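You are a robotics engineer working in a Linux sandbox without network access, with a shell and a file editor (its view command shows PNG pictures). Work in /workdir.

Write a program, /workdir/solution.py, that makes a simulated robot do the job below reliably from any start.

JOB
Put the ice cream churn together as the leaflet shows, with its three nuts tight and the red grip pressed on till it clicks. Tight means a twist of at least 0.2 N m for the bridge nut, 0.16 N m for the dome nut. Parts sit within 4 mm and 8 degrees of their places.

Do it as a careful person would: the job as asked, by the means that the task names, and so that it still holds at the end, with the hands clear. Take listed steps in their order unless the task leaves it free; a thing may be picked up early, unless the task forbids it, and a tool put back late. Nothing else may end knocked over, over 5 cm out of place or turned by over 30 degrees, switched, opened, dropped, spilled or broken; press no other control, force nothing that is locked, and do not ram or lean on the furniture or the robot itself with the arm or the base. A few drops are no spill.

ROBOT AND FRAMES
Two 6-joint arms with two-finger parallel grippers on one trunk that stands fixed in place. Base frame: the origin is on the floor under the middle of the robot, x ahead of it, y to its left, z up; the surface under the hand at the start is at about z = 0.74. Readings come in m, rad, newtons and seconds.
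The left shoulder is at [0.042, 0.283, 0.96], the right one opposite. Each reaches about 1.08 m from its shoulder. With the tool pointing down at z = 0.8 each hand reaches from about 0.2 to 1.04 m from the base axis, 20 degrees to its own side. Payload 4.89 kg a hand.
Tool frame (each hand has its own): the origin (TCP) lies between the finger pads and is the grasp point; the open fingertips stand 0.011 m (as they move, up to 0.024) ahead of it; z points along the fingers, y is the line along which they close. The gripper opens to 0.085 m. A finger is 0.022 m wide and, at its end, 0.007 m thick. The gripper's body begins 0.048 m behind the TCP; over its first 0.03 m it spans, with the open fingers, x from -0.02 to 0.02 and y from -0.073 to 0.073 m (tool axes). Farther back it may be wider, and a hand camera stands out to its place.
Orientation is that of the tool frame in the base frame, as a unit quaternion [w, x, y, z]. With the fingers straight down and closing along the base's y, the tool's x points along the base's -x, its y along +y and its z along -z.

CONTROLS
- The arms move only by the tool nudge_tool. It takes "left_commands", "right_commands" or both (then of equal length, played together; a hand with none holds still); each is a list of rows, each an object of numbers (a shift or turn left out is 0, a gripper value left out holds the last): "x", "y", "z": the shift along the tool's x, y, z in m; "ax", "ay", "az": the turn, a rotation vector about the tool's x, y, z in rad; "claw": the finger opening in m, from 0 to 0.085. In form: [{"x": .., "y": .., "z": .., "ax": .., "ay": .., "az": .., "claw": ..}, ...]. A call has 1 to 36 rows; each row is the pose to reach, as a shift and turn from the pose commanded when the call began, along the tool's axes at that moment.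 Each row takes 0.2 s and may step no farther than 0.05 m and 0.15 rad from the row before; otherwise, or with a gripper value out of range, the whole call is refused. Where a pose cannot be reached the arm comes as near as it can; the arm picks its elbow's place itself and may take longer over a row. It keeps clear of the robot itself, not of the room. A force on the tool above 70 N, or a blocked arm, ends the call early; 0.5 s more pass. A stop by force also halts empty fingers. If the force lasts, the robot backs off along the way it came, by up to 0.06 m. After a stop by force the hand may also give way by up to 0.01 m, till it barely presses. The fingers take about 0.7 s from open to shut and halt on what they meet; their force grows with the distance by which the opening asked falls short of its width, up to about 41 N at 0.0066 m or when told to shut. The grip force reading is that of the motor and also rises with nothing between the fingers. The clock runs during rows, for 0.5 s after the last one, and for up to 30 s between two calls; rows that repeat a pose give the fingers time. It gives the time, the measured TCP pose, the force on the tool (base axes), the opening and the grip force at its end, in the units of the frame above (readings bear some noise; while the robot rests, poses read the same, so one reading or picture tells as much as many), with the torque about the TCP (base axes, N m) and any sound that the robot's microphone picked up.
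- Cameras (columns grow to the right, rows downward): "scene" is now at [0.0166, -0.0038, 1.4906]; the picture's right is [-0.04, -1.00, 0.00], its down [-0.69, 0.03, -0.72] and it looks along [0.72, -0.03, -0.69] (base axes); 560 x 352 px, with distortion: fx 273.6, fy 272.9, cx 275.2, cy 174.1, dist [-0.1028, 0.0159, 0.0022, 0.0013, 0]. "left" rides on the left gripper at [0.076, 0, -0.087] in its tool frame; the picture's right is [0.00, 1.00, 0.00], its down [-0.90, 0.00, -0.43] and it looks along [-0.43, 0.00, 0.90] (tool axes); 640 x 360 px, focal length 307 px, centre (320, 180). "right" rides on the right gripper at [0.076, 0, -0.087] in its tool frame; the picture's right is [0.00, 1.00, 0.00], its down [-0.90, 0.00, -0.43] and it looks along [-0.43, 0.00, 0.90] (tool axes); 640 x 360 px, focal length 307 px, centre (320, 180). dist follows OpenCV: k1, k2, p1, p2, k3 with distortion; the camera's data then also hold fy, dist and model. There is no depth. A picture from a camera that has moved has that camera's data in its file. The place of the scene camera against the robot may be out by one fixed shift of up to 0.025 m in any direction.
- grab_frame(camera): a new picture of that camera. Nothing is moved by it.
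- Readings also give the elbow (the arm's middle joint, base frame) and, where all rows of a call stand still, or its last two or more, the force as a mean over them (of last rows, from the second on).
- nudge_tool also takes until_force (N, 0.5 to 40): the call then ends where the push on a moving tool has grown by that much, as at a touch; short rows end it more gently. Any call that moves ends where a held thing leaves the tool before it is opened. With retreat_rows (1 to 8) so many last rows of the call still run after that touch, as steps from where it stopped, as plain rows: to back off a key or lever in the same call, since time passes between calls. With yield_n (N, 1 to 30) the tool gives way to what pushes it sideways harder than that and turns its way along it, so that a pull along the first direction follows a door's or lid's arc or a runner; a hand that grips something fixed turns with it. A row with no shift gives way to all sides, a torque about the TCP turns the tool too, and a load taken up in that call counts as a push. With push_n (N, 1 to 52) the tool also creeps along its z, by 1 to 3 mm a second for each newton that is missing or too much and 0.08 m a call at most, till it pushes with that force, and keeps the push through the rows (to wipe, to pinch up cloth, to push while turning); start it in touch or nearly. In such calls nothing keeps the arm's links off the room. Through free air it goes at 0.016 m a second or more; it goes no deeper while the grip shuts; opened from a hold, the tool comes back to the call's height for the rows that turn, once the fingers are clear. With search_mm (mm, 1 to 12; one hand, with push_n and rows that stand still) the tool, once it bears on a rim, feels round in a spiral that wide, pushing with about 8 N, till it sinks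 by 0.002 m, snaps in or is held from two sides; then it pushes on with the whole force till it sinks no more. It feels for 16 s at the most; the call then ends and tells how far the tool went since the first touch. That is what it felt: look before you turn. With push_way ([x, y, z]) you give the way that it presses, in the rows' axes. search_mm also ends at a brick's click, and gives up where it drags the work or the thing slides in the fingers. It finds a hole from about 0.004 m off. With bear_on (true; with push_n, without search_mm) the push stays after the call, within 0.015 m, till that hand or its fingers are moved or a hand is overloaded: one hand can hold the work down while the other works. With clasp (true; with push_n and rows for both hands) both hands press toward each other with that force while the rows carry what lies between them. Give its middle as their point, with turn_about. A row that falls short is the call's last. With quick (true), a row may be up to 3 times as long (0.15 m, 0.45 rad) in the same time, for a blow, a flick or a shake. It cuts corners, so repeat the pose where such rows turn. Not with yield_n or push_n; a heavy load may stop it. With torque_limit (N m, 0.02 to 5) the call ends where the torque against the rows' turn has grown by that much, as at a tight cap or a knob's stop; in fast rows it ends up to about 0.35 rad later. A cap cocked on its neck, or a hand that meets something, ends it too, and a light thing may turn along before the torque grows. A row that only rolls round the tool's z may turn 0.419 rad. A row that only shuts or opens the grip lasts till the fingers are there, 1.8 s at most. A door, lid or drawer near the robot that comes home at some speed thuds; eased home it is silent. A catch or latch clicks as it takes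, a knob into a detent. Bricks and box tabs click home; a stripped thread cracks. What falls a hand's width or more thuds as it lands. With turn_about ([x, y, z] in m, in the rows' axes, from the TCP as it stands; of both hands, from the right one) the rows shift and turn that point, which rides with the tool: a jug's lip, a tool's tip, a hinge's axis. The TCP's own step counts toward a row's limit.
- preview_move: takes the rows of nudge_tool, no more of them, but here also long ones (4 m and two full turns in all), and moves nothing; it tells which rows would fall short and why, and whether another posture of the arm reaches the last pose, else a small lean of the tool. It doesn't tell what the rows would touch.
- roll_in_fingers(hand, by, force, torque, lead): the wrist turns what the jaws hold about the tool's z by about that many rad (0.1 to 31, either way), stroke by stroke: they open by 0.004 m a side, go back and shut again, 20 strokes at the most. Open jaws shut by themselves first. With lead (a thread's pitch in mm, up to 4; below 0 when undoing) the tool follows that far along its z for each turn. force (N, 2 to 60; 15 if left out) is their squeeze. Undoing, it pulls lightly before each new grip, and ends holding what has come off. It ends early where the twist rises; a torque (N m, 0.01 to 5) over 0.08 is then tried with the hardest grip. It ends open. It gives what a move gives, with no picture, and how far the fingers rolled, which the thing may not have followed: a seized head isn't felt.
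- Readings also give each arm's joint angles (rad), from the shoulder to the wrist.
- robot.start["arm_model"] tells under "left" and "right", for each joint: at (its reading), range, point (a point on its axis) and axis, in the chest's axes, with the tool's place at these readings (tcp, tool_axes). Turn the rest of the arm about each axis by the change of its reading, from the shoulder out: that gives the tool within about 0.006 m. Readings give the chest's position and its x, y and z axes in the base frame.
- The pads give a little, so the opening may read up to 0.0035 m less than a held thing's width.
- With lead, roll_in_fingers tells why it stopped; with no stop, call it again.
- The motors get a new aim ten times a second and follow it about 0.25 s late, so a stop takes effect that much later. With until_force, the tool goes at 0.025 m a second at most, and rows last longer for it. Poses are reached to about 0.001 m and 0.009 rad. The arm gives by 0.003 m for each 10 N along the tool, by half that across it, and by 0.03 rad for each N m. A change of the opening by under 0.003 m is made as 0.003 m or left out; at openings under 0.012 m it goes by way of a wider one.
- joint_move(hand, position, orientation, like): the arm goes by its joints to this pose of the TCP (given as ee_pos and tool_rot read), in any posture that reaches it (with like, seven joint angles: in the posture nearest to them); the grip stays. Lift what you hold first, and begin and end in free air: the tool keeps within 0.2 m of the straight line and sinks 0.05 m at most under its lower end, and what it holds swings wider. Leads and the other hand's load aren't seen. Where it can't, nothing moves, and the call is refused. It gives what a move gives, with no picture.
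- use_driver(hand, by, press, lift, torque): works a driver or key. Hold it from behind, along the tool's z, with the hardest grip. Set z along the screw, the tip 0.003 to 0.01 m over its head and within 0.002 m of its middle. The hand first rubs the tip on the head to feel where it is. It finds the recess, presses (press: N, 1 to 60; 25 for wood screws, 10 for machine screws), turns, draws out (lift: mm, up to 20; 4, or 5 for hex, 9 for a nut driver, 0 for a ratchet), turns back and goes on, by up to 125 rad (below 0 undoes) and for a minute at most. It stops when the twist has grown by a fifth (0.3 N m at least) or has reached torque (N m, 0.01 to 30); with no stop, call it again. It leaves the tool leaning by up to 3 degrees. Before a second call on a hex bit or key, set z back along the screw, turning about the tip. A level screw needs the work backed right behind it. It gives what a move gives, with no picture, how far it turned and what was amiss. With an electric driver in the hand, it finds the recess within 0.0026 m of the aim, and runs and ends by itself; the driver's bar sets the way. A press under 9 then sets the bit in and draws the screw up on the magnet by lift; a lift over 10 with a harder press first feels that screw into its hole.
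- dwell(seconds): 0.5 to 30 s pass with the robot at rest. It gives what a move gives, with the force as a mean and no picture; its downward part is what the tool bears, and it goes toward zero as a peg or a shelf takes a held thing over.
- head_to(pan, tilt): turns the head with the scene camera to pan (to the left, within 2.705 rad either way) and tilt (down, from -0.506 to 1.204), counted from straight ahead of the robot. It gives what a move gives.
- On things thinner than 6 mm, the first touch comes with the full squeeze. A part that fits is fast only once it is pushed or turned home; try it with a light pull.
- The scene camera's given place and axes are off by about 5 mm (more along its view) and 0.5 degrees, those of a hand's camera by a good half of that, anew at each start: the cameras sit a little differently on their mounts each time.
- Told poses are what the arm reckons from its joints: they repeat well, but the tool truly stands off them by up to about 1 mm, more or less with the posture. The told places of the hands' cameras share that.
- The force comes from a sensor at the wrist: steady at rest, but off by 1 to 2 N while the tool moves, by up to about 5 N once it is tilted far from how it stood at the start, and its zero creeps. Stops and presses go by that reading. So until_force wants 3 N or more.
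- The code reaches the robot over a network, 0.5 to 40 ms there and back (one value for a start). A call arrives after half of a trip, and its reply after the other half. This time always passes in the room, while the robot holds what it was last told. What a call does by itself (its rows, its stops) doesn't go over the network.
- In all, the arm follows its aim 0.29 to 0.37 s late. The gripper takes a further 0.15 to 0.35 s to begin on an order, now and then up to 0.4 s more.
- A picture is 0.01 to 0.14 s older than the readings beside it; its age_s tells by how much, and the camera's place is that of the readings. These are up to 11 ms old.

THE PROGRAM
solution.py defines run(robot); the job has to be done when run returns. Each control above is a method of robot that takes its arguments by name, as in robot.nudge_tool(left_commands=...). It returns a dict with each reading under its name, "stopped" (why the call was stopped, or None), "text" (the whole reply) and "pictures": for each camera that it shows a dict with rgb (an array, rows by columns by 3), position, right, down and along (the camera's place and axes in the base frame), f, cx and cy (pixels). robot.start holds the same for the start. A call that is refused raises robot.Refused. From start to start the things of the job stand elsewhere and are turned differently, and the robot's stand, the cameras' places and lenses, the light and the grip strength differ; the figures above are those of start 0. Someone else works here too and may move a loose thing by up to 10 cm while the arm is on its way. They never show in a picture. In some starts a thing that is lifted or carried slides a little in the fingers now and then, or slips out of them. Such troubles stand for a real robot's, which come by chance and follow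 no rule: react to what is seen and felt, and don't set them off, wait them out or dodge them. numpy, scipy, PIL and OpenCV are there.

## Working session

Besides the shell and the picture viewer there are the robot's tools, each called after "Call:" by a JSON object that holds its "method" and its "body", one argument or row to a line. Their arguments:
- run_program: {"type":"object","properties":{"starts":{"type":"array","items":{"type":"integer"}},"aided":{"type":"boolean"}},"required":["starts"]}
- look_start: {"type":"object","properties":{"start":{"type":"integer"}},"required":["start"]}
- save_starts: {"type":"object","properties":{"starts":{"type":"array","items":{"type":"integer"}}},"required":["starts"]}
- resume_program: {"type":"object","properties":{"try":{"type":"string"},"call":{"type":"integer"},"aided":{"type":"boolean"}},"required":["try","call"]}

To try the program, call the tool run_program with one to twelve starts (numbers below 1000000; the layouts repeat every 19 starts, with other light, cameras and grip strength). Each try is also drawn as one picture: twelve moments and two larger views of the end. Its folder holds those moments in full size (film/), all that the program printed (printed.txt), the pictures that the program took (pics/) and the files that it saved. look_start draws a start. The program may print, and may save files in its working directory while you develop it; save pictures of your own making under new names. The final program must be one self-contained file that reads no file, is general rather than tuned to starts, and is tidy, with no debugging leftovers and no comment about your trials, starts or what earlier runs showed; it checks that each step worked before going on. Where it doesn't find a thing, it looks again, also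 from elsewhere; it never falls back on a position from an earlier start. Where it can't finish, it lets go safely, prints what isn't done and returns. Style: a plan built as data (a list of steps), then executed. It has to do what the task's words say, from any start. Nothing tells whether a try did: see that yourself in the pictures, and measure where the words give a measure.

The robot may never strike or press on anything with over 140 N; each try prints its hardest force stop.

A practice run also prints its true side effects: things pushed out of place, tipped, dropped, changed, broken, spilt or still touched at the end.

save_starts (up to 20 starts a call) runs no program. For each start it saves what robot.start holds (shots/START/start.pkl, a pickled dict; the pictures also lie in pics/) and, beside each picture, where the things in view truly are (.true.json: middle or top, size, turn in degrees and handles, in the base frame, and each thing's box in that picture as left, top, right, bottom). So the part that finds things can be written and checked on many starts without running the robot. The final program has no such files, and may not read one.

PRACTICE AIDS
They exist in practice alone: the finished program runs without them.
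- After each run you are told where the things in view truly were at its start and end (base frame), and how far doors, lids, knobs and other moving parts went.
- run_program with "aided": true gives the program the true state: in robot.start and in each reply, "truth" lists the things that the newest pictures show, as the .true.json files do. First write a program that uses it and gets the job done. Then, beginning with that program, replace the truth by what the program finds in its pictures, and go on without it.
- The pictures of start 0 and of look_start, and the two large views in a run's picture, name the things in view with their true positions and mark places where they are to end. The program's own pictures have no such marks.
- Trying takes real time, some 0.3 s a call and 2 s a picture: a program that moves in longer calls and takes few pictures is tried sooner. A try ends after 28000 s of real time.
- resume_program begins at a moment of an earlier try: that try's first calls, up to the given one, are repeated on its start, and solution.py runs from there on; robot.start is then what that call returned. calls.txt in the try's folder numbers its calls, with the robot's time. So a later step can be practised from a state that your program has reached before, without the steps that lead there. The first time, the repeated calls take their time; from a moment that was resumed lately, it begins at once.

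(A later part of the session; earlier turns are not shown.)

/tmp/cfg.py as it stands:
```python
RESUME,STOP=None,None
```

```bash
cd /workdir; ls; ls src dev runs 2>/dev/null; wc -l src/*; cat dev/go.sh dev/build.sh
```

```text
dev
old
pics
runs
shots
solution.py
src
start0
v
dev:
base0.py
base1.py
build.sh
cfg.json
collect.py
cu.py
dims.py
dims2.py
dims3.py
dv.py
ev.py
go.sh
harness.py
head.py
kin.py
lg.sh
lib0.py
mock.py
mon.sh
mont.py
mounts.pkl
offline.py
px.pkl
rec.py
stat.py
sub.py
sv.py
t1.py
t2.py
t3.py

runs:
002_start10
003_start10
004_start10
005_start15
006_start12
006_start15
007_start0
008_start19
008_start20
008_start21
008_start22
008_start23
008_start24
008_start25
008_start26
008_start27
008_start28
009_start0
010_start0
011_start0
011_start22
011_start26
012_start0
013_start26
014_start29
014_start30
014_start31
014_start32
014_start33
014_start38
015_start38

src:
10_geometry.py
20_solids.py
25_parts.py
30_arm.py
40_vision.py
50_world.py
60_find.py
70_survey.py
75_look.py
80_grasp.py
82_tub.py
85_work.py
86_crank.py
87_steps.py
90_plan.py
    83 src/10_geometry.py
   195 src/20_solids.py
    69 src/25_parts.py
   126 src/30_arm.py
   282 src/40_vision.py
   330 src/50_world.py
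   205 src/60_find.py
    40 src/70_survey.py
   243 src/75_look.py
   157 src/80_grasp.py
    37 src/82_tub.py
   147 src/85_work.py
    63 src/86_crank.py
   343 src/87_steps.py
    78 src/90_plan.py
  2398 total
#!/bin/bash
# go.sh [resume state file or -] [stop]
cd /workdir; python3 -c "
import sys,pickle
r=sys.argv[1] if len(sys.argv)>1 and sys.argv[1]!='-' else None
open('/tmp/cfg.py','w').write('RESUME,STOP=%r,%r\n'%(r and '/workdir/'+r,int(sys.argv[2]) if len(sys.argv)>2 else None))
if r: print('call',pickle.load(open(r,'rb'))['call'])" "$@"
dev/build.sh /tmp/cfg.py dev/rec.py dev/harness.py; python3 -c "import runpy;runpy.run_path('solution.py')"; python3 -m pyflakes solution.py 2>/dev/null | head
#!/bin/bash
cd /workdir; cat dev/head.py src/*.py "$@" > solution.py
```

```bash
cd /workdir; cat src/50_world.py
```

```text
# ----------------------------------------------------------------------------- what stands where


class Trouble(Exception):
    """Something did not work out; the step may be tried again."""


class Setback(Trouble):
    """What the step before did has come undone."""


class Thing:
    """Something on the table, with the room to keep round it. A held thing rides with its hand."""

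    def __init__(self, kind, T, margin=3 * MM, shape=None):
        self.kind, self.T, self.margin, self.own_shape = kind, T, margin, shape
        self.lost = self.fitted = self.fast = False
        self.home, self.fetched = None, 0

    @contextlib.contextmanager
    def as_if_at(self, T):
        now, self.T = self.T, T
        try:
            yield
        finally:
            self.T = now

    @property
    def shape(self):
        return self.own_shape or SHAPES[self.kind]

    @property
    def centre(self):
        return carry(self.T, self.shape.centre)

    @property
    def skin(self):
        return carry(self.T, self.shape.skin)


def gap_from_above(points, others):
    return float(cKDTree(others[:, :2]).query(points[:, :2])[0].min())


class World:
    def __init__(self):
        self.things, self.sounds = [], []
        self.table = np.eye(4)

    def all(self, *kinds):
        return [thing for thing in self.things if thing.kind in kinds]

    def loose(self, *kinds):
        """The parts that are yet to be fitted."""
        return [thing for thing in self.all(*(kinds or GRASPS)) if not thing.fitted]

    def solids(self, skip=()):
        return [(t.shape, t.T) for t in self.things if t not in skip]

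    def room(self, balls, skip=(), within=0.03):
        """The least room that each set of balls (..., n, 4) has from the table, what borders it, and the things."""
        flat = balls.reshape(-1, 4)
        points, radii = flat[:, :3], flat[:, 3]
        ahead, left, up = carry(inverse(self.table), points).T
        walls = [up, TABLE_DEPTH - ahead, TABLE_WIDTH / 2 + 0.01 + left, np.maximum(TABLE_WIDTH / 2 + 0.1 - left, up - 0.25)]
        room = np.minimum(np.min(walls, 0) - radii, within)
        for thing in self.things:
            if thing not in skip:
                near = np.flatnonzero(((points - thing.centre) ** 2).sum(1) < (thing.shape.radius + radii + within) ** 2)
                if len(near):
                    gaps = thing.shape.distance(carry(inverse(thing.T), points[near]), within + radii[near].max())
                    room[near] = np.minimum(room[near], gaps - radii[near] - thing.margin)
        return room.reshape(balls.shape[:-1]).min(-1)

    def free_spots(self, thing, size, lane=()):
        """Flat places for a thing with a footprint of some radius, clear of all else and of a lane; the handiest first."""
        spots = grid_over(self.table, np.arange(0.05, 0.42, 0.015), np.arange(-0.42, 0.53, 0.015)).reshape(-1, 3)
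        usable = carry(inverse(self.table), spots)[:, 0] > size + 0.04
        for board in self.all("board"):
            inside = (board.shape.points.max(0) - np.abs(carry(inverse(board.T), spots)))[:, :2].min(1)
            spots[inside > 0, 2] = BOARD
            usable &= np.abs(inside) > size + 5 * MM
        clutter = np.vstack([t.skin for t in self.things if t is not thing and t.kind != "board"] + list(lane))
        gaps = cKDTree(clutter[:, :2]).query(spots[:, :2])[0] - size
        stretch = np.min([np.linalg.norm((spots - shoulder(side))[:, :2], axis=1) for side in SIDE], 0)
        cost = 0.5 * np.maximum(stretch, 0.65) + 0.08 * np.linalg.norm(spots - thing.centre, axis=1) - np.minimum(gaps, 0.08)
        chosen = []
        for i in np.argsort(cost):
            if usable[i] and gaps[i] > 0.02 and all(np.linalg.norm(spots[i] - spot) > 0.09 for spot in chosen):
                chosen.append(spots[i])
        return chosen[:8]


# ----------------------------------------------------------------------------- moving a hand

ROW_SHIFT, ROW_TURN, CALL_ROWS = 0.045, 0.135, 36
TRAVEL_ROOM, ARM_GAP = 0.018, 0.01


def straight(A, B, step=ROW_SHIFT, spin=ROW_TURN):
    distance, angle = apart(A, B)
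    count = max(1, int(np.ceil(max(distance / step, angle / spin))))
    return [blend(A, B, (i + 1) / count) for i in range(count)]


def with_halves(poses):
    return np.array([T for A, B in zip(poses, poses[1:]) for T in (blend(A, B, 0.5), B)])


@functools.cache
def facings(slope):
    """Camera orientations that look down at the given slope, from all sides and at all rolls."""
    angles = np.arange(12) * np.pi / 6
    return np.array([frame(0, -np.cos(slope) * level(bearing) - np.sin(slope) * Z, level(bearing + np.pi / 2)) @ turn(Z, roll)
                     for bearing in angles + slope for roll in angles])


def read_pose(reply, side):
    w, x, y, z = reply[side + "_tool_rot"]
    return pose(reply[side + "_ee_pos"], Rotation.from_quat([x, y, z, w]).as_matrix())


class Hand:
    """One arm: where it is told to be (aim), where it is (tool), and what it holds (load, at `hold` in tool axes)."""

    def __init__(self, robot, side, world):
        self.robot, self.side, self.world = robot, side, world
        self.reply = robot.start
        self.mount = NOMINAL_MOUNT
        self.other, self.steadying = None, False
        self.load = self.hold = self.held_width = None
        self.aim = self.tool
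        self.home = frame((0.43, 0.3 * SIDE[side], 1.15), -Z, -X)
        self.random = np.random.default_rng(0)

    @property
    def tool(self):
        return read_pose(self.reply, self.side)

    @property
    def opening(self):
        return float(np.clip(self.reply[self.side + "_grip_width"], 0, WIDE_OPEN))

    @property
    def force(self):
        return np.array(self.reply[self.side + "_force"])

    @property
    def joints(self):
        return np.delete(self.reply[self.side + "_joint angles"], 2)

    def take_reply(self, reply, aim=None):
        """Take in new readings. The aim, which cannot be read, is kept near the tool."""
        self.reply = reply
        self.world.sounds.append(reply.get("heard") or "")
        on_track = aim is not None and np.less(apart(aim, self.tool), (0.002, 0.02)).all()
        self.aim = blend(aim, self.tool, 0.25) if on_track else self.tool
        if self.load:
            thing = self.load
            thing.T = self.tool @ self.hold
            if self.opening < max(0.4 * self.held_width, self.held_width - 6 * MM):
                self.load, thing.lost = None, True
                thing.T = lifted(thing.T, TABLE - lowest(thing.kind, thing.T))
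                log("LOST", extras(reply))
                raise Trouble(f"the {thing.kind} has slipped out of the fingers")

    def play(self, poses, claw=None, **options):
        """Send the tool through the poses. Returns why it stopped early, or None."""
        poses = list(poses)
        while poses:
            steps = [inverse(self.aim) @ T for T in poses[:CALL_ROWS]]
            count = next((i for i, D in enumerate(steps) if i and np.linalg.norm(rotvec(D)) > 2.8), len(steps))
            rows = [dict(zip(("x", "y", "z", "ax", "ay", "az"), np.r_[D[:3, 3], rotvec(D)].tolist())) for D in steps[:count]]
            if claw is not None:
                rows = [dict(row, claw=float(np.clip(claw, 0, WIDE_OPEN))) for row in rows]
            reply = self.robot.nudge_tool(**{self.side + "_commands": rows}, **options)
            tool, aim = read_pose(reply, self.side), poses[count - 1]
            if reply["stopped"]:
                aim = pose(tool[:3, 3], min(poses[:count], key=lambda T: apart(T, tool))[:3, :3])
            self.take_reply(reply, None if "push_n" in options else aim)
            if reply["stopped"]:
                return reply["stopped"]
            poses = poses[count:]
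        return None

    def line(self, T, step=ROW_SHIFT, claw=None, **options):
        return self.play(straight(self.aim, T, step) + [T], claw, **options)

    def set_fingers(self, opening):
        return self.play([self.aim] * 2, claw=opening)

    def snap(self):
        return Shot(self.robot.grab_frame(camera=self.side)["pictures"][self.side], self, self.opening)

    def balls(self, tool, q, opening=None):
        gripper = gripper_balls(round((self.opening if opening is None else opening) / MM))
        return np.vstack([placed(tool, gripper), arm_balls(self.side, q)])

    def rooms(self, tools, opening=None, skip=(), loaded=True):
        """The room that arm, gripper and load have along a run of tool poses; below zero if the arm can't follow it."""
        tools = np.reshape(tools, (-1, 4, 4))
        joints = joints_for(self.side, tools)
        if not np.isfinite(joints).all() or np.abs(np.diff(joints, axis=0)).max(initial=0) > 0.8:
            return np.full(len(tools), -1.0)
        balls = np.array([self.balls(T, q, opening) for T, q in zip(tools, joints)])
        if self.load and loaded:
            skin = np.column_stack([carry(self.hold, self.load.shape.skin), np.full(len(self.load.shape.skin), MM)])
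            balls = np.concatenate([balls, [placed(T, skin) for T in tools]], 1)
        rooms = self.world.room(balls, (*skip, self.load))
        return np.minimum(rooms, self.gaps_to_other(balls)) if self.other.steadying else rooms

    def room(self, tools, opening=None, skip=(), loaded=True):
        return float(self.rooms(tools, opening, skip, loaded).min())

    def gaps_to_other(self, ball_sets):
        theirs = self.other.balls(self.other.tool, self.other.joints)
        return [gap_between(balls, theirs) for balls in ball_sets]

    def leg(self, A, B, by_joints, step):
        """Poses from A to B; the wrist turns as its joints allow."""
        qa, qb = joints_for(self.side, [A, B])
        if not np.isfinite(qa).all():
            qa = self.joints
        count = 1
        while True:
            shares = (np.arange(count) + 1) / count
            poses = [arm_chain(self.side, qa + s * (qb - qa))[2] for s in shares]
            if not by_joints:
                poses = [pose(A[:3, 3] + s * (B[:3, 3] - A[:3, 3]), T[:3, :3]) for s, T in zip(shares, poses)]
            worst = max(max(d / step, a / ROW_TURN) for d, a in map(apart, [A] + poses, poses))
            if worst <= 1:
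                return poses
            count = max(count + 1, int(count * worst))

    def raised(self, T, height):
        """A pose over T, drawn toward the shoulder as far as needed to be within reach."""
        inward = unit((shoulder(self.side) - T[:3, 3]) * (1, 1, 0))
        for pull in np.arange(0, 0.3, 0.02):
            via = moved(T, max(0.0, height - T[2, 3]) * Z + pull * inward)
            if reachable(self.side, via):
                return via
        return T

    def detours(self, goal):
        yield []
        for height in (0.9, 0.97, 1.04, 1.12, 1.2):
            up, over = self.raised(self.aim, height), self.raised(goal, height)
            yield from ([up], [over], [up, over])
        for _ in range(80):
            vias = [moved(T, self.random.normal((0, 0, 0.1), (0.07, 0.07, 0.06))) for T in (self.aim, goal)]
            if reachable(self.side, vias).all():
                yield vias

    def route(self, goal, opening=None, step=ROW_SHIFT):
        """A way to the goal that has ample room, but for its ends where these are cramped."""
        ends = [(T[:3, 3], self.room(T, opening) - MM) for T in (self.aim, goal)]
        known = {}

        def is_clear(tools):
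            wanted = [max(room, -0.02) + 0.25 * np.linalg.norm(tools[:, :3, 3] - end, axis=1) for end, room in ends]
            return (self.rooms(tools, opening) > np.minimum(np.min(wanted, 0), TRAVEL_ROOM)).all()

        def clear_leg(A, B):
            key = A.tobytes() + B.tobytes()
            if key not in known:
                legs = (self.leg(A, B, by_joints, step) for by_joints in (False, True))
                known[key] = next((leg for leg in legs if is_clear(with_halves([A] + leg))), None)
            return known[key]

        for vias in self.detours(goal):
            stops = [self.aim, *vias, goal]
            if all(clear_leg(A, B) for A, B in zip(stops, stops[1:])):
                legs = [clear_leg(A, B) for A, B in zip(stops, stops[1:])]
                return [T for leg in legs for T in leg + leg[-1:]]
        raise Trouble(f"the {self.side} hand finds no free way")

    def travel(self, goal, claw=None):
        """Go to a pose by a free way, with the other arm out of it."""
        if not reachable(self.side, goal):
            raise Trouble(f"the {self.side} hand can't reach there")
        opening = self.opening if claw is None else max(claw, self.opening)
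        poses = self.route(goal, opening, 0.03 if self.load else ROW_SHIFT)
        gap = min(self.gaps_to_other(self.balls(T, joints_for(self.side, T)) for T in poses[::-3]))
        if gap < 0.06 and not self.other.steadying:
            self.other.park()
        self.go(poses, claw)

    def go(self, poses, claw=None):
        stopped = self.play(poses, claw)
        if stopped:
            raise Trouble(f"the {self.side} hand was stopped on its way: {stopped}")
        if apart(self.tool, poses[-1])[0] > 0.01:
            raise Trouble(f"the {self.side} hand fell short of its goal")

    def park(self):
        if apart(self.tool, self.home)[0] > 0.02:
            self.go(self.route(self.home))

    def viewpoints(self, target, distance, slopes):
        """Reachable tool poses from which the camera faces the target, with their lines of sight."""
        cameras = np.concatenate([facings(slope) for slope in slopes])
        sights = -cameras[:, :3, 2]
        cameras[:, :3, 3] = target + distance * sights
        tools = cameras @ inverse(self.mount)
        good = reachable(self.side, tools)
        return tools[good], sights[good]

    def effort(self, tools):
        """How much joint travel, and how much reaching across the body, the poses take."""
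        q = joints_for(self.side, tools)
        return np.abs(q - self.joints) @ (1.0, 1.0, 0.5, 0.4, 0.4, 0.25) + 25 * np.maximum(0, q[..., 0] - 0.6)

    def view(self, target, distance, seen=(), slopes=(0.7, 0.9, 1.1, 1.3), skip=(), spread=0.8):
        """Take a picture of a place from a direction unlike those it was seen from."""
        for extra in (0.0, 0.04, 0.09, 0.16, 0.25):
            tools, sights = self.viewpoints(target, distance + extra, slopes)
            if not len(tools):
                continue
            cost = self.effort(tools) + 2 * np.abs(np.arcsin(sights[:, 2]) - 1.0)
            for shot in seen:
                cost += 12 * np.maximum(0, spread - np.arccos(np.clip(sights @ unit(shot.camera[:3, 3] - target), -1, 1)))
            for shape, T in self.world.solids(skip):
                cost += 6 * (depth_of(shape.solids, carry(inverse(T), target), sights @ T[:3, :3]) < distance)
            for i in np.argsort(cost)[:60]:
                if cost[i] < cost.min() + 2 + 20 * extra and self.room(tools[i], WIDE_OPEN) > 0.022:
                    self.travel(tools[i], WIDE_OPEN)
                    return self.snap()
        raise Trouble(f"the {self.side} hand finds no place to look from")
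```

```bash
cd /workdir; cat dev/head.py src/10_geometry.py src/25_parts.py src/30_arm.py
```

```text
import contextlib
import copy
import functools
import itertools
from dataclasses import dataclass

import cv2
import numpy as np
from scipy.spatial import cKDTree
from scipy.spatial.distance import cdist
from scipy.spatial.transform import Rotation

# ----------------------------------------------------------------------------- poses

X, Y, Z = np.eye(3)


def unit(v):
    v = np.asarray(v, float)
    return v / np.maximum(np.linalg.norm(v, axis=-1, keepdims=True), 1e-12)


def pose(p=(0, 0, 0), R=None):
    T = np.eye(4)
    T[:3, 3] = p
    if R is not None:
        T[:3, :3] = R
    return T


def shift(x=0.0, y=0.0, z=0.0):
    return pose((x, y, z))


def turn(axis, angle=1.0):
    return pose(R=Rotation.from_rotvec(np.asarray(axis, float) * angle).as_matrix())


def frame(p, z, x):
    """The pose at p whose z axis is z and whose x axis comes nearest to x."""
    z = unit(z)
    y = unit(np.cross(z, x))
    return pose(p, np.column_stack([np.cross(y, z), y, z]))


def inverse(T):
    return pose(-T[:3, :3].T @ T[:3, 3], T[:3, :3].T)


def carry(T, points):
    return np.asarray(points) @ T[:3, :3].T + T[:3, 3]


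def moved(T, by):
    return pose(T[:3, 3] + by, T[:3, :3])


def rotvec(T):
    return Rotation.from_matrix(T[:3, :3]).as_rotvec()


def blend(A, B, share):
    R = A[:3, :3] @ turn(rotvec(inverse(A) @ B), share)[:3, :3]
    return pose(A[:3, 3] + share * (B[:3, 3] - A[:3, 3]), R)


def apart(A, B):
    """Distance and angle between two poses."""
    return np.linalg.norm(A[:3, 3] - B[:3, 3]), np.linalg.norm(rotvec(inverse(A) @ B))


def angle_between(a, b):
    return float(np.arccos(np.clip(np.dot(unit(a), unit(b)), -1, 1)))


def lean(T):
    return angle_between(T[:3, 2], Z)


def heading(T):
    return float(np.arctan2(T[1, 0], T[0, 0]))


def wrap(angle, period=2 * np.pi):
    return (angle + period / 2) % period - period / 2


def level(angle):
    return np.array([np.cos(angle), np.sin(angle), 0.0])


def first(pair):
    return pair[0]


# ----------------------------------------------------------------------------- the churn's parts (mm; z up as fitted)

TABLE, BOARD = 0.74, 0.748
TABLE_WIDTH, TABLE_DEPTH, LEAFLET_SLOPE = 1.2, 0.85, np.radians(64)
POST_SPAN, POST_TOP, TUB_FLOOR, POCKET_RADIUS, CRANK_THROW, SHAFT_TOP = 103, 140, 14, 60, 55, 176.5


def pocket_place(k, height=0.0):
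    return turn(Z, np.pi / 4 + k * np.pi / 2) @ shift(0, POCKET_RADIUS * MM, height * MM)


def tub_shape():
    solids = [Round([(0, 0), (89.2, 0), (92, 85), (81.8, 85), (79, TUB_FLOOR), (0, TUB_FLOOR)])]
    for x in (-POST_SPAN, POST_SPAN):
        solids += [Block(rectangle(23.2, 22.4, x), 25, POST_TOP, "green"), rod(2.7, POST_TOP, 161, at=shift(x * MM))]
    solids += [Block(rectangle(52, 26), TUB_FLOOR, 40, at=pocket_place(k), holes=[rectangle(45.8, 19.8)]) for k in range(4)]
    solids += [Round([(43, TUB_FLOOR), (46, TUB_FLOOR), (46, 20), (43, 20)])]
    return Shape(solids)


def dasher_shape():
    upright = [turn(Z, a) @ turn(X, np.pi / 2) for a in (0, np.pi / 2)]
    paddles = [Block(rectangle(*size), -2, 2, "white", at) for at in upright
               for size in ((72, 10, 0, 20.5), (72, 10, 0, 78), (9, 47.5, 31.5, 49.25), (9, 47.5, -31.5, 49.25))]
    return Shape(paddles + [rod(5, 0, 157), Block(rectangle(6.8, 6.8), 157, 167.3), rod(2.5, 167.3, SHAFT_TOP)])


def crank_shape():
    side = [(-65.2, -5), (-63.5, -8.5), (-60, -10), (7, -12.6), (11.2, -11), (12.9, -7.5)]
    plate = Block(side + [(x, -y) for x, y in side[::-1]], 0, 11.6, "green", holes=[rectangle(7.8, 7.8)])
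    return Shape([plate, rod(3.2, 11.6, 33, at=shift(-CRANK_THROW * MM))])


def pack_shape(long=43.8, thin=17.8, high=94.8, radius=4.5):
    sizes, blocks = np.array([long, thin, high]), []
    for axes in (np.roll(np.eye(3), k, 1) for k in range(3)):
        a, b, c = sizes @ axes
        blocks.append(Block(rounded(a, b, radius), radius - c / 2, c / 2 - radius, "blue", pose((0, 0, high / 2 * MM), axes),
                            end_edges=False))
    return Shape(blocks)


SHAPES = {
    "leaflet": Shape([Block(rectangle(6, 420), 0, 2, "white")],
                     [Block(rectangle(316, 440, 158), -3, 0, at=turn(Y, -LEAFLET_SLOPE))]),
    "board": Shape([Block(rectangle(320, 290), 0, 8)]),
    "racks": Shape([Block(rectangle(6, 40, x, y), 8, 24) for x in (44, 72, 114, 142) for y in (27, 115)]
                   + [Block(rectangle(40, 8, -128, y), 8, 16) for y in (-65, 65)]),
    "holders": Shape([Round([(5.5, 8), (12, 8), (12, 22), (5.5, 22)], at=shift(0.108, 0.1)),
                      rod(4.5, 8, 18, at=shift(-0.015, 0.1))]),
    "tub": tub_shape(),
    "can": Shape([Round([(0, 0), (40.3, 0), (42.1, 2), (42.1, 100), (40.4, 100), (40.4, 4), (10.5, 4), (10.5, 13),
                         (5.8, 13), (5.8, 4), (0, 4)])]),
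    "pack": pack_shape(),
    "dasher": dasher_shape(),
    "ring": Shape([Round([(42.7, 0), (46.9, 0), (46.9, 12), (38.5, 12), (38.5, 9), (42.7, 9)], "orange")]),
    "lid": Shape([Round([(5.5, 0), (37, 0), (37, 6.5), (45, 6.5), (45, 9), (13.7, 9), (13.7, 24.3), (5.5, 24.3)], "white")]),
    "bridge": Shape([Block(rectangle(233.6, 33.7), 0, 9.8, "green",
                           holes=[circle(8.4), circle(3.8, POST_SPAN), circle(3.8, -POST_SPAN)])]),
    "nut": Shape([Round([(3, 0), (7, 0), (7, 7.4), (13.6, 7.4), (13.25, 17.8), (3, 17.8)], "dark")]),
    "bush": Shape([Round([(5.3, 0), (7.6, 0), (7.6, 8), (12.7, 8), (12.85, 19.6), (5.3, 19.6)], "brass")]),
    "spacer": Shape([Round([(5.4, 0), (10.35, 0), (10.35, 11), (5.4, 11)], "green")]),
    "crank": crank_shape(),
    "dome": Shape([Round([(3, 0), (11.7, 0), (11.7, 9.5), (11.4, 9.5), (10.2, 14), (6.3, 18), (0, 19.8), (0, 10), (3, 10)],
                         "brass")]),
    "grip": Shape([Round([(3.8, 0), (10.9, 0), (10.9, 18), (11.8, 33.7), (9, 39.6), (0, 39.6), (0, 24), (3.8, 24)], "red")]),
}


# ----------------------------------------------------------------------------- the robot's own body

SIDE = {"left": 1, "right": -1}
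UPPER_ARM, FOREARM, WRIST_SIDE, WRIST_OUT, HAND_LENGTH = 0.425, 0.392, 0.134, 0.1, 0.242
JOINT_LOW = np.array([-2.9, -1.6, 0.25, -1.1, 0.22, -3.0])
JOINT_HIGH = np.array([2.9, 1.9, 2.75, 4.7, 2.9, 3.0])
WIDE_OPEN = 0.085


def shoulder(side):
    return np.array([0.06, 0.42 * SIDE[side], 0.96])


def joints_for(side, tools):
    """Joint angles (elbow up) for tool poses; NaN where a pose is out of reach."""
    s, tools = SIDE[side], np.asarray(tools)
    x, z = tools[..., :3, 0], tools[..., :3, 2]
    c = tools[..., :3, 3] - HAND_LENGTH * z - shoulder(side)
    with np.errstate(invalid="ignore"):
        pan = np.arctan2(c[..., 1], c[..., 0]) + s * np.arcsin(WRIST_SIDE / np.hypot(c[..., 0], c[..., 1]))
        out = np.stack([np.cos(pan), np.sin(pan), 0 * pan], -1)
        across = np.cross(Z, out)
        link = unit(np.cross(z, across))
        w = c - WRIST_OUT * link
        r, h = (w * out).sum(-1), w[..., 2]
        elbow = np.arccos((r * r + h * h - UPPER_ARM ** 2 - FOREARM ** 2) / (2 * UPPER_ARM * FOREARM))
        lift = np.arctan2(r, h) - np.arctan2(FOREARM * np.sin(elbow), UPPER_ARM + FOREARM * np.cos(elbow))
        pitch = lift + elbow - np.arctan2(-link[..., 2], (link * out).sum(-1))
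        yaw = np.arccos(np.clip(-s * (z * across).sum(-1), -1, 1))
        roll = -s * np.arctan2((np.cross(x, link) * z).sum(-1), -(x * link).sum(-1))
        q = np.stack([-s * pan, lift, elbow, wrap(pitch - 1.8) + 1.8, yaw, roll], -1)
        within = ((q >= JOINT_LOW) & (q <= JOINT_HIGH)).all(-1)
    return np.where(within[..., None], q, np.nan)


def arm_chain(side, q):
    """Shoulder, elbow and wrist points of an arm, its inward direction and its tool pose."""
    s, out = SIDE[side], level(-SIDE[side] * q[0])
    inward = -s * np.cross(Z, out)
    elbow = shoulder(side) + UPPER_ARM * (np.sin(q[1]) * out + np.cos(q[1]) * Z)
    wrist1 = elbow + FOREARM * (np.sin(q[1] + q[2]) * out + np.cos(q[1] + q[2]) * Z)
    wrist2 = wrist1 + WRIST_SIDE * inward
    pitch = q[1] + q[2] - q[3]
    link = np.cos(pitch) * out - np.sin(pitch) * Z
    wrist3 = wrist2 + WRIST_OUT * link
    z = np.cos(q[4]) * inward - np.sin(q[4]) * (np.cos(pitch) * Z + np.sin(pitch) * out)
    tool = frame(wrist3 + HAND_LENGTH * z, z, -link) @ turn(Z, -s * q[5])
    return [shoulder(side), elbow, wrist1, wrist2, wrist3], inward, tool


def reachable(side, tools):
    return np.isfinite(joints_for(side, tools)).all(-1)


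def tip_ahead(opening):
    """How far the fingertips stand ahead of the tool's origin: they swing forward as they shut."""
    swing = 0.0376 - (WIDE_OPEN - opening) / 2
    return np.sqrt(0.0571 ** 2 - swing ** 2) - 0.0322


def beads(start, end, radius, step):
    count = max(2, int(np.ceil(np.linalg.norm(np.subtract(end, start)) / step - 1e-6)) + 1)
    return np.column_stack([np.linspace(start, end, count), np.full(count, radius)])


def lattice(xs, ys, zs, radius):
    return np.array([(x, y, z, radius) for x in xs for y in ys for z in zs], float)


def finger_joints(opening):
    """Pad face and tip, and the (y, z) of a finger's two lower pivots and its outer knuckle, in mm."""
    face, tip = opening / 2 / MM, tip_ahead(opening) / MM
    swing = np.radians(30 - 37 * opening / WIDE_OPEN)
    knuckle = (30.6 + 31 * np.cos(swing), -83 + 38 * np.sin(swing))
    return face, tip, (face + 7.5, tip - 46.5), (face + 25, tip - 51), knuckle


@functools.cache
def gripper_balls(opening_mm):
    """Balls (x, y, z, radius) that cover the gripper, with a little room round all but the fingers."""
    face, tip, inner, outer, knuckle = finger_joints(opening_mm * MM)
    finger = [lattice(np.linspace(-10, 10, 5), (face + 1, face + 6), tip - np.array([1, 5, 10, 17, 24, 31, 37]), 1),
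              lattice((-6, 0, 6), [face + 11], tip - np.array([8, 14, 21, 28, 35]), 2)]
    for x in (-8, 8):
        finger += [beads((x, *inner), (x, *outer), 7.5, 9), beads((x, *outer), (x, *knuckle), 9, 10)]
    finger += [beads((x, *inner), (x, 12.7, -79), 7.5, 9) for x in (-12, 0, 12)]
    finger = np.vstack(finger)
    body = [lattice((-9, 0, 9), (-15, -5, 5, 15), [-56], 8), lattice([0], (-24, 0, 24), [-82], 24),
            lattice((-24, 0, 24), (-16, 16), [-118], 19), beads((0, 0, -140), (0, 0, -200), 44, 20),
            lattice([-45], (-8, 8), (-94, -112), 17), lattice([81], (-4, 4), [-100], 22), lattice([55], [0], [-115], 14)]
    return np.vstack([finger, finger * (1, -1, 1, 1)] + body) * MM


@functools.cache
def finger_shape(opening_mm):
    """The fingers as far as they show in the hand's own camera; only the pads' edges are looked for."""
    face, tip, inner, outer, knuckle = finger_joints(opening_mm * MM)
    corner = circle(3, corners=12)[:4]
    outline = [(-11, tip - 37.5), (11, tip - 37.5), *(corner + (8, tip - 3)), *(corner[::-1] * (-1, 1) + (-8, tip - 3))]
    pads, links = [], []
    for at in (np.eye(4), turn(Z, np.pi)):
        pads += [Block(outline, face + a, face + b, at=at @ turn(X, np.pi / 2)) for a, b in ((0, 1.5), (1.5, 6.6))]
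        links.append(Block(rectangle(13, 6, 0, face + 10), tip - 45, tip - 5, at=at))
        for a, b, width in ((inner, outer, 28), (outer, knuckle, 28), (inner, (12.7, -79), 39)):
            start, run = np.array([0, *a]), np.array([0, *b]) - (0, *a)
            links.append(Block(rectangle(width, 13), -6, np.linalg.norm(run) + 6, at=at @ frame(start * MM, run, X)))
    return Shape(pads, links)


def arm_balls(side, q):
    """Balls that cover an arm from its elbow to its flange, with room to spare."""
    (_, elbow, wrist1, wrist2, wrist3), inward, tool = arm_chain(side, q)
    link, z = unit(wrist3 - wrist2), tool[:3, 2]
    return np.vstack([beads(elbow, elbow + 0.14 * inward, 0.07, 0.07), beads(elbow, wrist1, 0.052, 0.05),
                      beads(wrist1, wrist2, 0.06, 0.045), beads(wrist2 - 0.03 * link, wrist3, 0.058, 0.04),
                      beads(wrist3 - 0.03 * z, wrist3 + 0.02 * z, 0.056, 0.03)])


def placed(T, balls):
    return np.column_stack([carry(T, balls[:, :3]), balls[:, 3]])


def gap_between(balls, others):
    return float((cdist(balls[:, :3], others[:, :3]) - balls[:, 3:] - others[:, 3]).min())
```

```bash
cd /workdir; cat src/70_survey.py src/75_look.py
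```

```text
# ----------------------------------------------------------------------------- looking the table over


class Survey:
    """Picks views so that every part of the table's working area is seen from several sides."""

    def __init__(self, eyes):
        world = eyes.world
        self.cells = grid_over(world.table @ shift(z=0.02), np.arange(0.02, 0.6, 0.05), np.arange(-0.55, 0.56, 0.05)).reshape(-1, 3)
        targets = grid_over(world.table, np.arange(0.05, 0.5, 0.1), np.arange(-0.5, 0.51, 0.125)).reshape(-1, 3)
        self.options = []
        for hand in eyes.hands:
            shot = Shot(eyes.robot.start["pictures"][hand.side], hand)
            tools = np.concatenate([hand.viewpoints(p, d, (1.1, 1.35))[0] for p in targets for d in (0.36, 0.44)])
            cameras = tools @ hand.mount
            offsets = self.cells - cameras[:, None, :3, 3]
            local = offsets @ cameras[:, :3, :3]
            pixels = local[..., :2] / np.maximum(local[..., 2:], 1e-3) * shot.focal + shot.middle
            shown = shot.inside(pixels, 15) * sample(shot.clear_view(), np.clip(pixels, -1, 2000))
            worth = shown * ramp(np.linalg.norm(offsets, axis=-1), 0.72, 0.45) * ramp(-unit(offsets)[..., 2], 0.5, 0.8)
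            self.options.append((hand, tools, worth.astype(np.float32), np.ones(len(tools), bool)))
        self.need = np.ones(len(self.cells), np.float32)

    def look(self):
        while True:
            gains = [np.where(usable, worth @ self.need * (1 - 0.04 * hand.effort(tools)), -1.0)
                     for hand, tools, worth, usable in self.options]
            which = int(np.argmax([gain.max(initial=-1.0) for gain in gains]))
            hand, tools, worth, usable = self.options[which]
            if not usable.any():
                raise Trouble("no new place is left to look from")
            for i in np.argsort(-gains[which])[:60]:
                if usable[i] and hand.room(tools[i], WIDE_OPEN) > 0.02:
                    usable &= np.linalg.norm(tools[:, :3, 3] - tools[i, :3, 3], axis=1) > 0.11
                    hand.travel(tools[i], WIDE_OPEN)
                    self.need *= 1 - 0.7 * worth[i]
                    return hand.snap()
                usable[i] = False


# ----------------------------------------------------------------------------- knowing where things are

STOCK = ("tub", "board", "board", "leaflet", "bridge", "lid", "ring", "pack", "pack", "pack", "pack", "can", "dasher",
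         "crank", "grip", "bush", "dome", "spacer", "nut", "nut")
# The least score at which a thing counts as seen.
SURE = {"tub": 0.28, "board": 0.3, "leaflet": 0.3, "bridge": 0.4, "lid": 0.35, "ring": 0.3, "pack": 0.28, "can": 0.36,
        "dasher": 0.25, "crank": 0.36, "grip": 0.25, "bush": 0.3, "dome": 0.25, "spacer": 0.32, "nut": 0.24}
TWINS = {"bush": "dome", "dome": "bush"}


class Eyes:
    """Finds the things, and keeps the world's picture of them true."""

    def __init__(self, robot, world, hands):
        self.robot, self.world, self.hands = robot, world, hands

    def find_table(self):
        pictures = self.robot.start["pictures"]
        scene = Shot(pictures["scene"])
        self.world.table, score = find_table([scene])
        for pan in (0.0, -0.7, 0.7):
            if score < 0.5:
                self.robot.head_to(pan=pan, tilt=0.75)
                other = Shot(self.robot.grab_frame(camera="scene")["pictures"]["scene"])
                score, self.world.table, scene = max((score, self.world.table, scene), (*find_table([other])[::-1], other), key=first)
        return scene

    def survey(self):
        """Look the table over from above until every thing has been found."""
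        world, scene = self.world, self.find_table()
        unseen = Shape([Block(rectangle(850, 1200, 425), 0, 195), Block(rectangle(350, 900, 650), 0, 290)])
        survey = Survey(self)
        shots = []
        for count in (9, 4, 4):
            world.things = [Thing("unseen", world.table, 0, unseen)]
            shots += [survey.look() for _ in range(count)]
            missing = self.take_stock(shots, scene)
            if not missing:
                return
        if {"tub", "board"} & set(missing):
            raise Trouble("not found: " + ", ".join(missing))

    def take_stock(self, shots, scene):
        world, missing = self.world, []
        for hand in self.hands:
            hand.mount = NOMINAL_MOUNT
            own = [shot for shot in shots if shot.hand is hand]
            if own:
                centre_mount(hand, own[:3])
        world.table, world.things = find_table(shots)[0], []
        view = PlanView(shots, world.table @ shift(-0.03, -0.63), 0.72, 1.26)
        for kind in STOCK:
            back = PlanView(shots + [scene], world.table @ shift(0.42, -0.5), 0.4, 1.0)
            taken = world.solids(() if kind == "board" else world.all("board", "racks", "holders"))
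            score, T = sightings(kind, back if kind == "leaflet" else view, world.solids(), taken)[0]
            log("found", kind, round(score, 2))
            if score < SURE[kind]:
                missing.append(kind)
                continue
            world.things.append(Thing(kind, squared_up(kind, T), {"board": 0, "leaflet": 0.01}.get(kind, 3 * MM)))
            if kind == "board":
                T = T @ turn(Z, np.pi * (T[:3, 0] @ world.table[:3, 0] < 0))
                fixture = max("racks", "holders", key=lambda k: agreement(matches_for(SHAPES[k], T, shots, 2), T))
                world.things.append(Thing(fixture, T, MM))
            if kind == "leaflet":
                self.calibrate(shots, world.all("tub", "board"))
        return missing

    def calibrate(self, shots, landmarks):
        for hand in self.hands:
            own = [shot for shot in shots if shot.hand is hand]
            if own:
                calibrate(hand, own, [(thing.shape, thing.T) for thing in landmarks])

    def nearest_hand(self, point):
        return min(self.hands, key=lambda hand: np.linalg.norm(point - shoulder(hand.side)))

    def views(self, hand, target, distance, count=2, skip=()):
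        shots = []
        for _ in range(count):
            shots.append(hand.view(target, distance, shots, skip=skip))
        return shots

    def search(self, thing, shots, around, span):
        """Look for a thing in a square round a place."""
        view = PlanView(shots, shift(around[0] - span, around[1] - span, TABLE), 2 * span, 2 * span)
        flat = self.world.all("board", "racks", "holders")
        return sightings(thing.kind, view, self.world.solids([thing]), self.world.solids([thing, *flat]))

    def refit(self, thing, shots):
        """Fit a loose thing closely. One that is seen to lie flat is taken to lie quite flat."""
        others = self.world.solids([thing])
        T, matches = fit(thing.shape, thing.T, shots, stiffness(0.004, 0.15), others, (4, 2, 1.5))
        score = agreement(matches, T)
        upward = max(np.vstack([T[:3, :3].T, -T[:3, :3].T]), key=lambda axis: axis[2])
        if angle_between(upward, Z) < 0.2 and (thing.kind in TURNS or abs(T[2, 2]) > 0.9):
            levelling = turn(unit(np.cross(upward, Z)), angle_between(upward, Z))
            guess = about(carry(T, thing.shape.centre), levelling) @ T
            flat, matches = fit(thing.shape, guess, shots, stiffness(0.004, (0.0005, 0.0005, 0.15)), others, (2, 1.5))
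            if agreement(matches, flat) > 0.9 * score:
                T, score = flat, agreement(matches, flat)
        thing.T = squared_up(thing.kind, T)
        return score

    def look_closely(self, thing):
        """Fit a loose thing at or next to its known place. Returns the pictures, or None if it is not there."""
        shots = self.views(self.nearest_hand(thing.centre), thing.centre, 0.15 + thing.shape.radius, skip=[thing])
        score, T = self.search(thing, shots, thing.centre, 0.024 + thing.shape.radius / 4)[0]
        before = thing.T
        known = self.refit(thing, shots)
        if score > 1.1 * known * max(0.6, plausibility(thing.kind, thing.T, self.world.solids([thing]))):
            thing.T = T
            known = self.refit(thing, shots)
        log("locate", thing.kind, round(score, 2), round(known, 2), thing.centre, round(np.degrees(lean(thing.T))), round(lowest(thing.kind, thing.T), 4))
        self.tell_from_twin(thing, known, shots)
        thing.lost = known < SURE[thing.kind]
        if thing.lost:
            thing.T = before
        return None if thing.lost else shots

    def tell_from_twin(self, thing, score, shots):
        """The two brass parts look alike from afar. If one turns out to be the other, their names are swapped."""
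        kind, others = TWINS.get(thing.kind), self.world.solids([thing])
        if kind and not any(twin.fitted for twin in self.world.all(kind)):
            rival, T = best_fit(kind, all_rests(kind, thing.centre, others), shots, others)
            log("twin", round(rival, 2))
            if rival > max(1.05 * score, SURE[kind]):
                for twin in self.world.all(kind):
                    twin.kind = thing.kind
                thing.kind, thing.T, thing.lost = kind, T, False
                raise Trouble(f"the {kind} was mistaken for the {TWINS[kind]}")

    def look_around(self, thing, span):
        """Look for a lost thing near where it was, keeping clear of wherever it may be; with no span, all over the table.
        Returns close pictures of it, or None."""
        world, before, around = self.world, thing.T, thing.centre
        tall = min(2 * thing.shape.radius, 0.18) / MM
        unseen = Thing("unseen", shift(*around[:2], TABLE), 0, Shape([rod(100 + tall / 2, 0, tall)]))
        world.things.append(unseen)
        try:
            if span:
                shots = self.views(self.nearest_hand(around), around, 0.2 + span / 2, 2 + int(span / 0.15), [unseen, thing])
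            else:
                survey = Survey(self)
                shots = [survey.look() for _ in range(10)]
        finally:
            world.things.remove(unseen)
        for score, T in self.search(thing, shots, around if span else carry(world.table, 0.3 * X), span or 0.65)[:2]:
            log("search", thing.kind, span, round(score, 2))
            if score > 0.75 * SURE[thing.kind]:
                thing.T = T
                if close := self.look_closely(thing):
                    return close
        thing.T = before
        return None

    def locate(self, thing, spans=(0.18, 0.35, None)):
        """Look at a loose thing closely, and ever more widely if it is not where it was. Returns the close pictures."""
        shots = None if thing.lost else self.look_closely(thing)
        for span in spans:
            shots = shots or self.look_around(thing, span)
        if not shots:
            raise Trouble(f"the {thing.kind} is not to be seen")
        for other in self.world.loose():
            if other is not thing and gap_from_above(other.skin, thing.skin) < 0.15:
                self.follow(other, shots)
        return shots

    def follow(self, thing, shots):
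        """If the pictures show a thing's place but not the thing, see whether they show it close by."""
        T, matches = fit(thing.shape, thing.T, shots, stiffness(0.003, 0.05), self.world.solids([thing]), (4, 2))
        if any(len(match) > match.total / 2 for match in matches) and agreement(matches, T) < SURE[thing.kind]:
            score, T = self.search(thing, shots, thing.centre, 0.12)[0]
            log("neighbour", thing.kind, round(score, 2), thing.centre, carry(T, thing.shape.centre))
            if score > 1.3 * SURE[thing.kind]:
                thing.T = squared_up(thing.kind, T)

    def hunt(self, kind):
        """Look all over the table for a part that has not been seen yet."""
        thing = Thing(kind, self.world.table @ shift(0.7))
        thing.lost = True
        self.locate(thing, [None])
        self.world.things.append(thing)
        return thing

    def measure_tub(self):
        """Measure the tub from all sides, and by it how the cameras sit."""
        tub, shots = self.world.all("tub")[0], []
        for hand in self.hands:
            if np.linalg.norm(tub.centre - shoulder(hand.side)) < 0.95:
                shots += self.views(hand, tub.centre, 0.25, 3, [tub])
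        tub.T = fit(tub.shape, tub.T, shots, FLAT, (), (12, 6, 3))[0]
        self.calibrate(shots, [tub])
        tub.T, matches = fit(tub.shape, tub.T, shots, stiffness((0.003, 0.003, 0.001), (0.0005, 0.0005, 0.02)), (), (2, 1.5))
        tub.margin = 0
        log("tub", agreement(matches, tub.T), tub.T[:3, 3], [step_between(NOMINAL_MOUNT, h.mount) * 1e3 for h in self.hands])
        if agreement(matches, tub.T) < SURE["tub"]:
            self.locate(tub)
            raise Trouble("the tub was not where it was expected")

    def remeasure(self, thing, shots, skip=()):
        """Fit anew a part of the work, which may have given a little."""
        tilt = 0.02 if thing.kind in ("dasher", "crank") else 0.002
        prior = stiffness((0.0015, 0.0015, 0.001), (tilt, tilt, 0.02 if thing.kind in TURNS else 1e-4))
        T, matches = fit(thing.shape, thing.T, shots, prior, self.world.solids([thing, *skip]), (4, 2, 1.5))
        log("seat", thing.kind, round(agreement(matches, T), 2), step_between(thing.T, T) * 1e3, T[:3, 3])
        thing.T = moved(T, (thing.T[2, 3] - T[2, 3]) * Z)
        return agreement(matches, T)

    def measure_crank(self):
        """See which way the crank points. It may droop on its shaft, but is taken to be level."""
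        crank = self.world.all("crank")[0]
        shots = self.views(self.nearest_hand(crank.centre), crank.T[:3, 3], 0.21, skip=[crank])
        prior, others = stiffness(0.0015, (0.06, 0.06, 0.15)), self.world.solids([crank])
        fits = [fit(crank.shape, crank.T @ turn(Z, k * np.pi / 12), shots, prior, others) for k in range(24)]
        score, T = max(((agreement(matches, T), T) for T, matches in fits), key=first)
        log("crank", round(score, 2), step_between(crank.T, T) * 1e3)
        if score < SURE["crank"]:
            raise Trouble("the crank is not to be seen on its shaft")
        crank.T = frame(np.r_[T[:2, 3], crank.T[2, 3]], Z, T[:3, 0])
        return crank

    def sits(self, hand, thing, place, give=0.0):
        """Whether a part that was let go sits at its place, or at most so much higher. If not, it is taken to be where
        it is seen, or lost."""
        thing.T, shots, others = place, [hand.snap()], self.world.solids([thing])
        prior = stiffness((0.002, 0.002, 0.004), (0.04, 0.04, 0.05 if thing.kind in TURNS else 1e-4))
        middle = pose(thing.shape.centre)
        for highest in (give, 0.1):
            shots.append(hand.view(thing.centre, 0.13 + thing.shape.radius, shots, skip=[thing]))
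            fits = [fit(thing.shape, lifted(place, rise), shots, prior, others, (6, 3, 1.5)) for rise in np.arange(0, highest + MM, 4 * MM)]
            score, T = max(((agreement(matches, T), T) for T, matches in fits), key=first)
            off = step_between(place @ middle, T @ middle)
            log("confirm", thing.kind, round(score, 2), off * 1e3)
            thing.lost = score < SURE[thing.kind]
            if not thing.lost and np.hypot(*off[:2]) < 0.004 and -0.004 < off[2] < 0.0035 + give and np.linalg.norm(off[3:]) < 0.17:
                if thing.kind not in ("pack", "dasher"):
                    thing.T = pose(np.r_[T[:2, 3], (T if give else place)[2, 3]], place[:3, :3])
                return True
        thing.T = place if thing.lost else T
        return False
```

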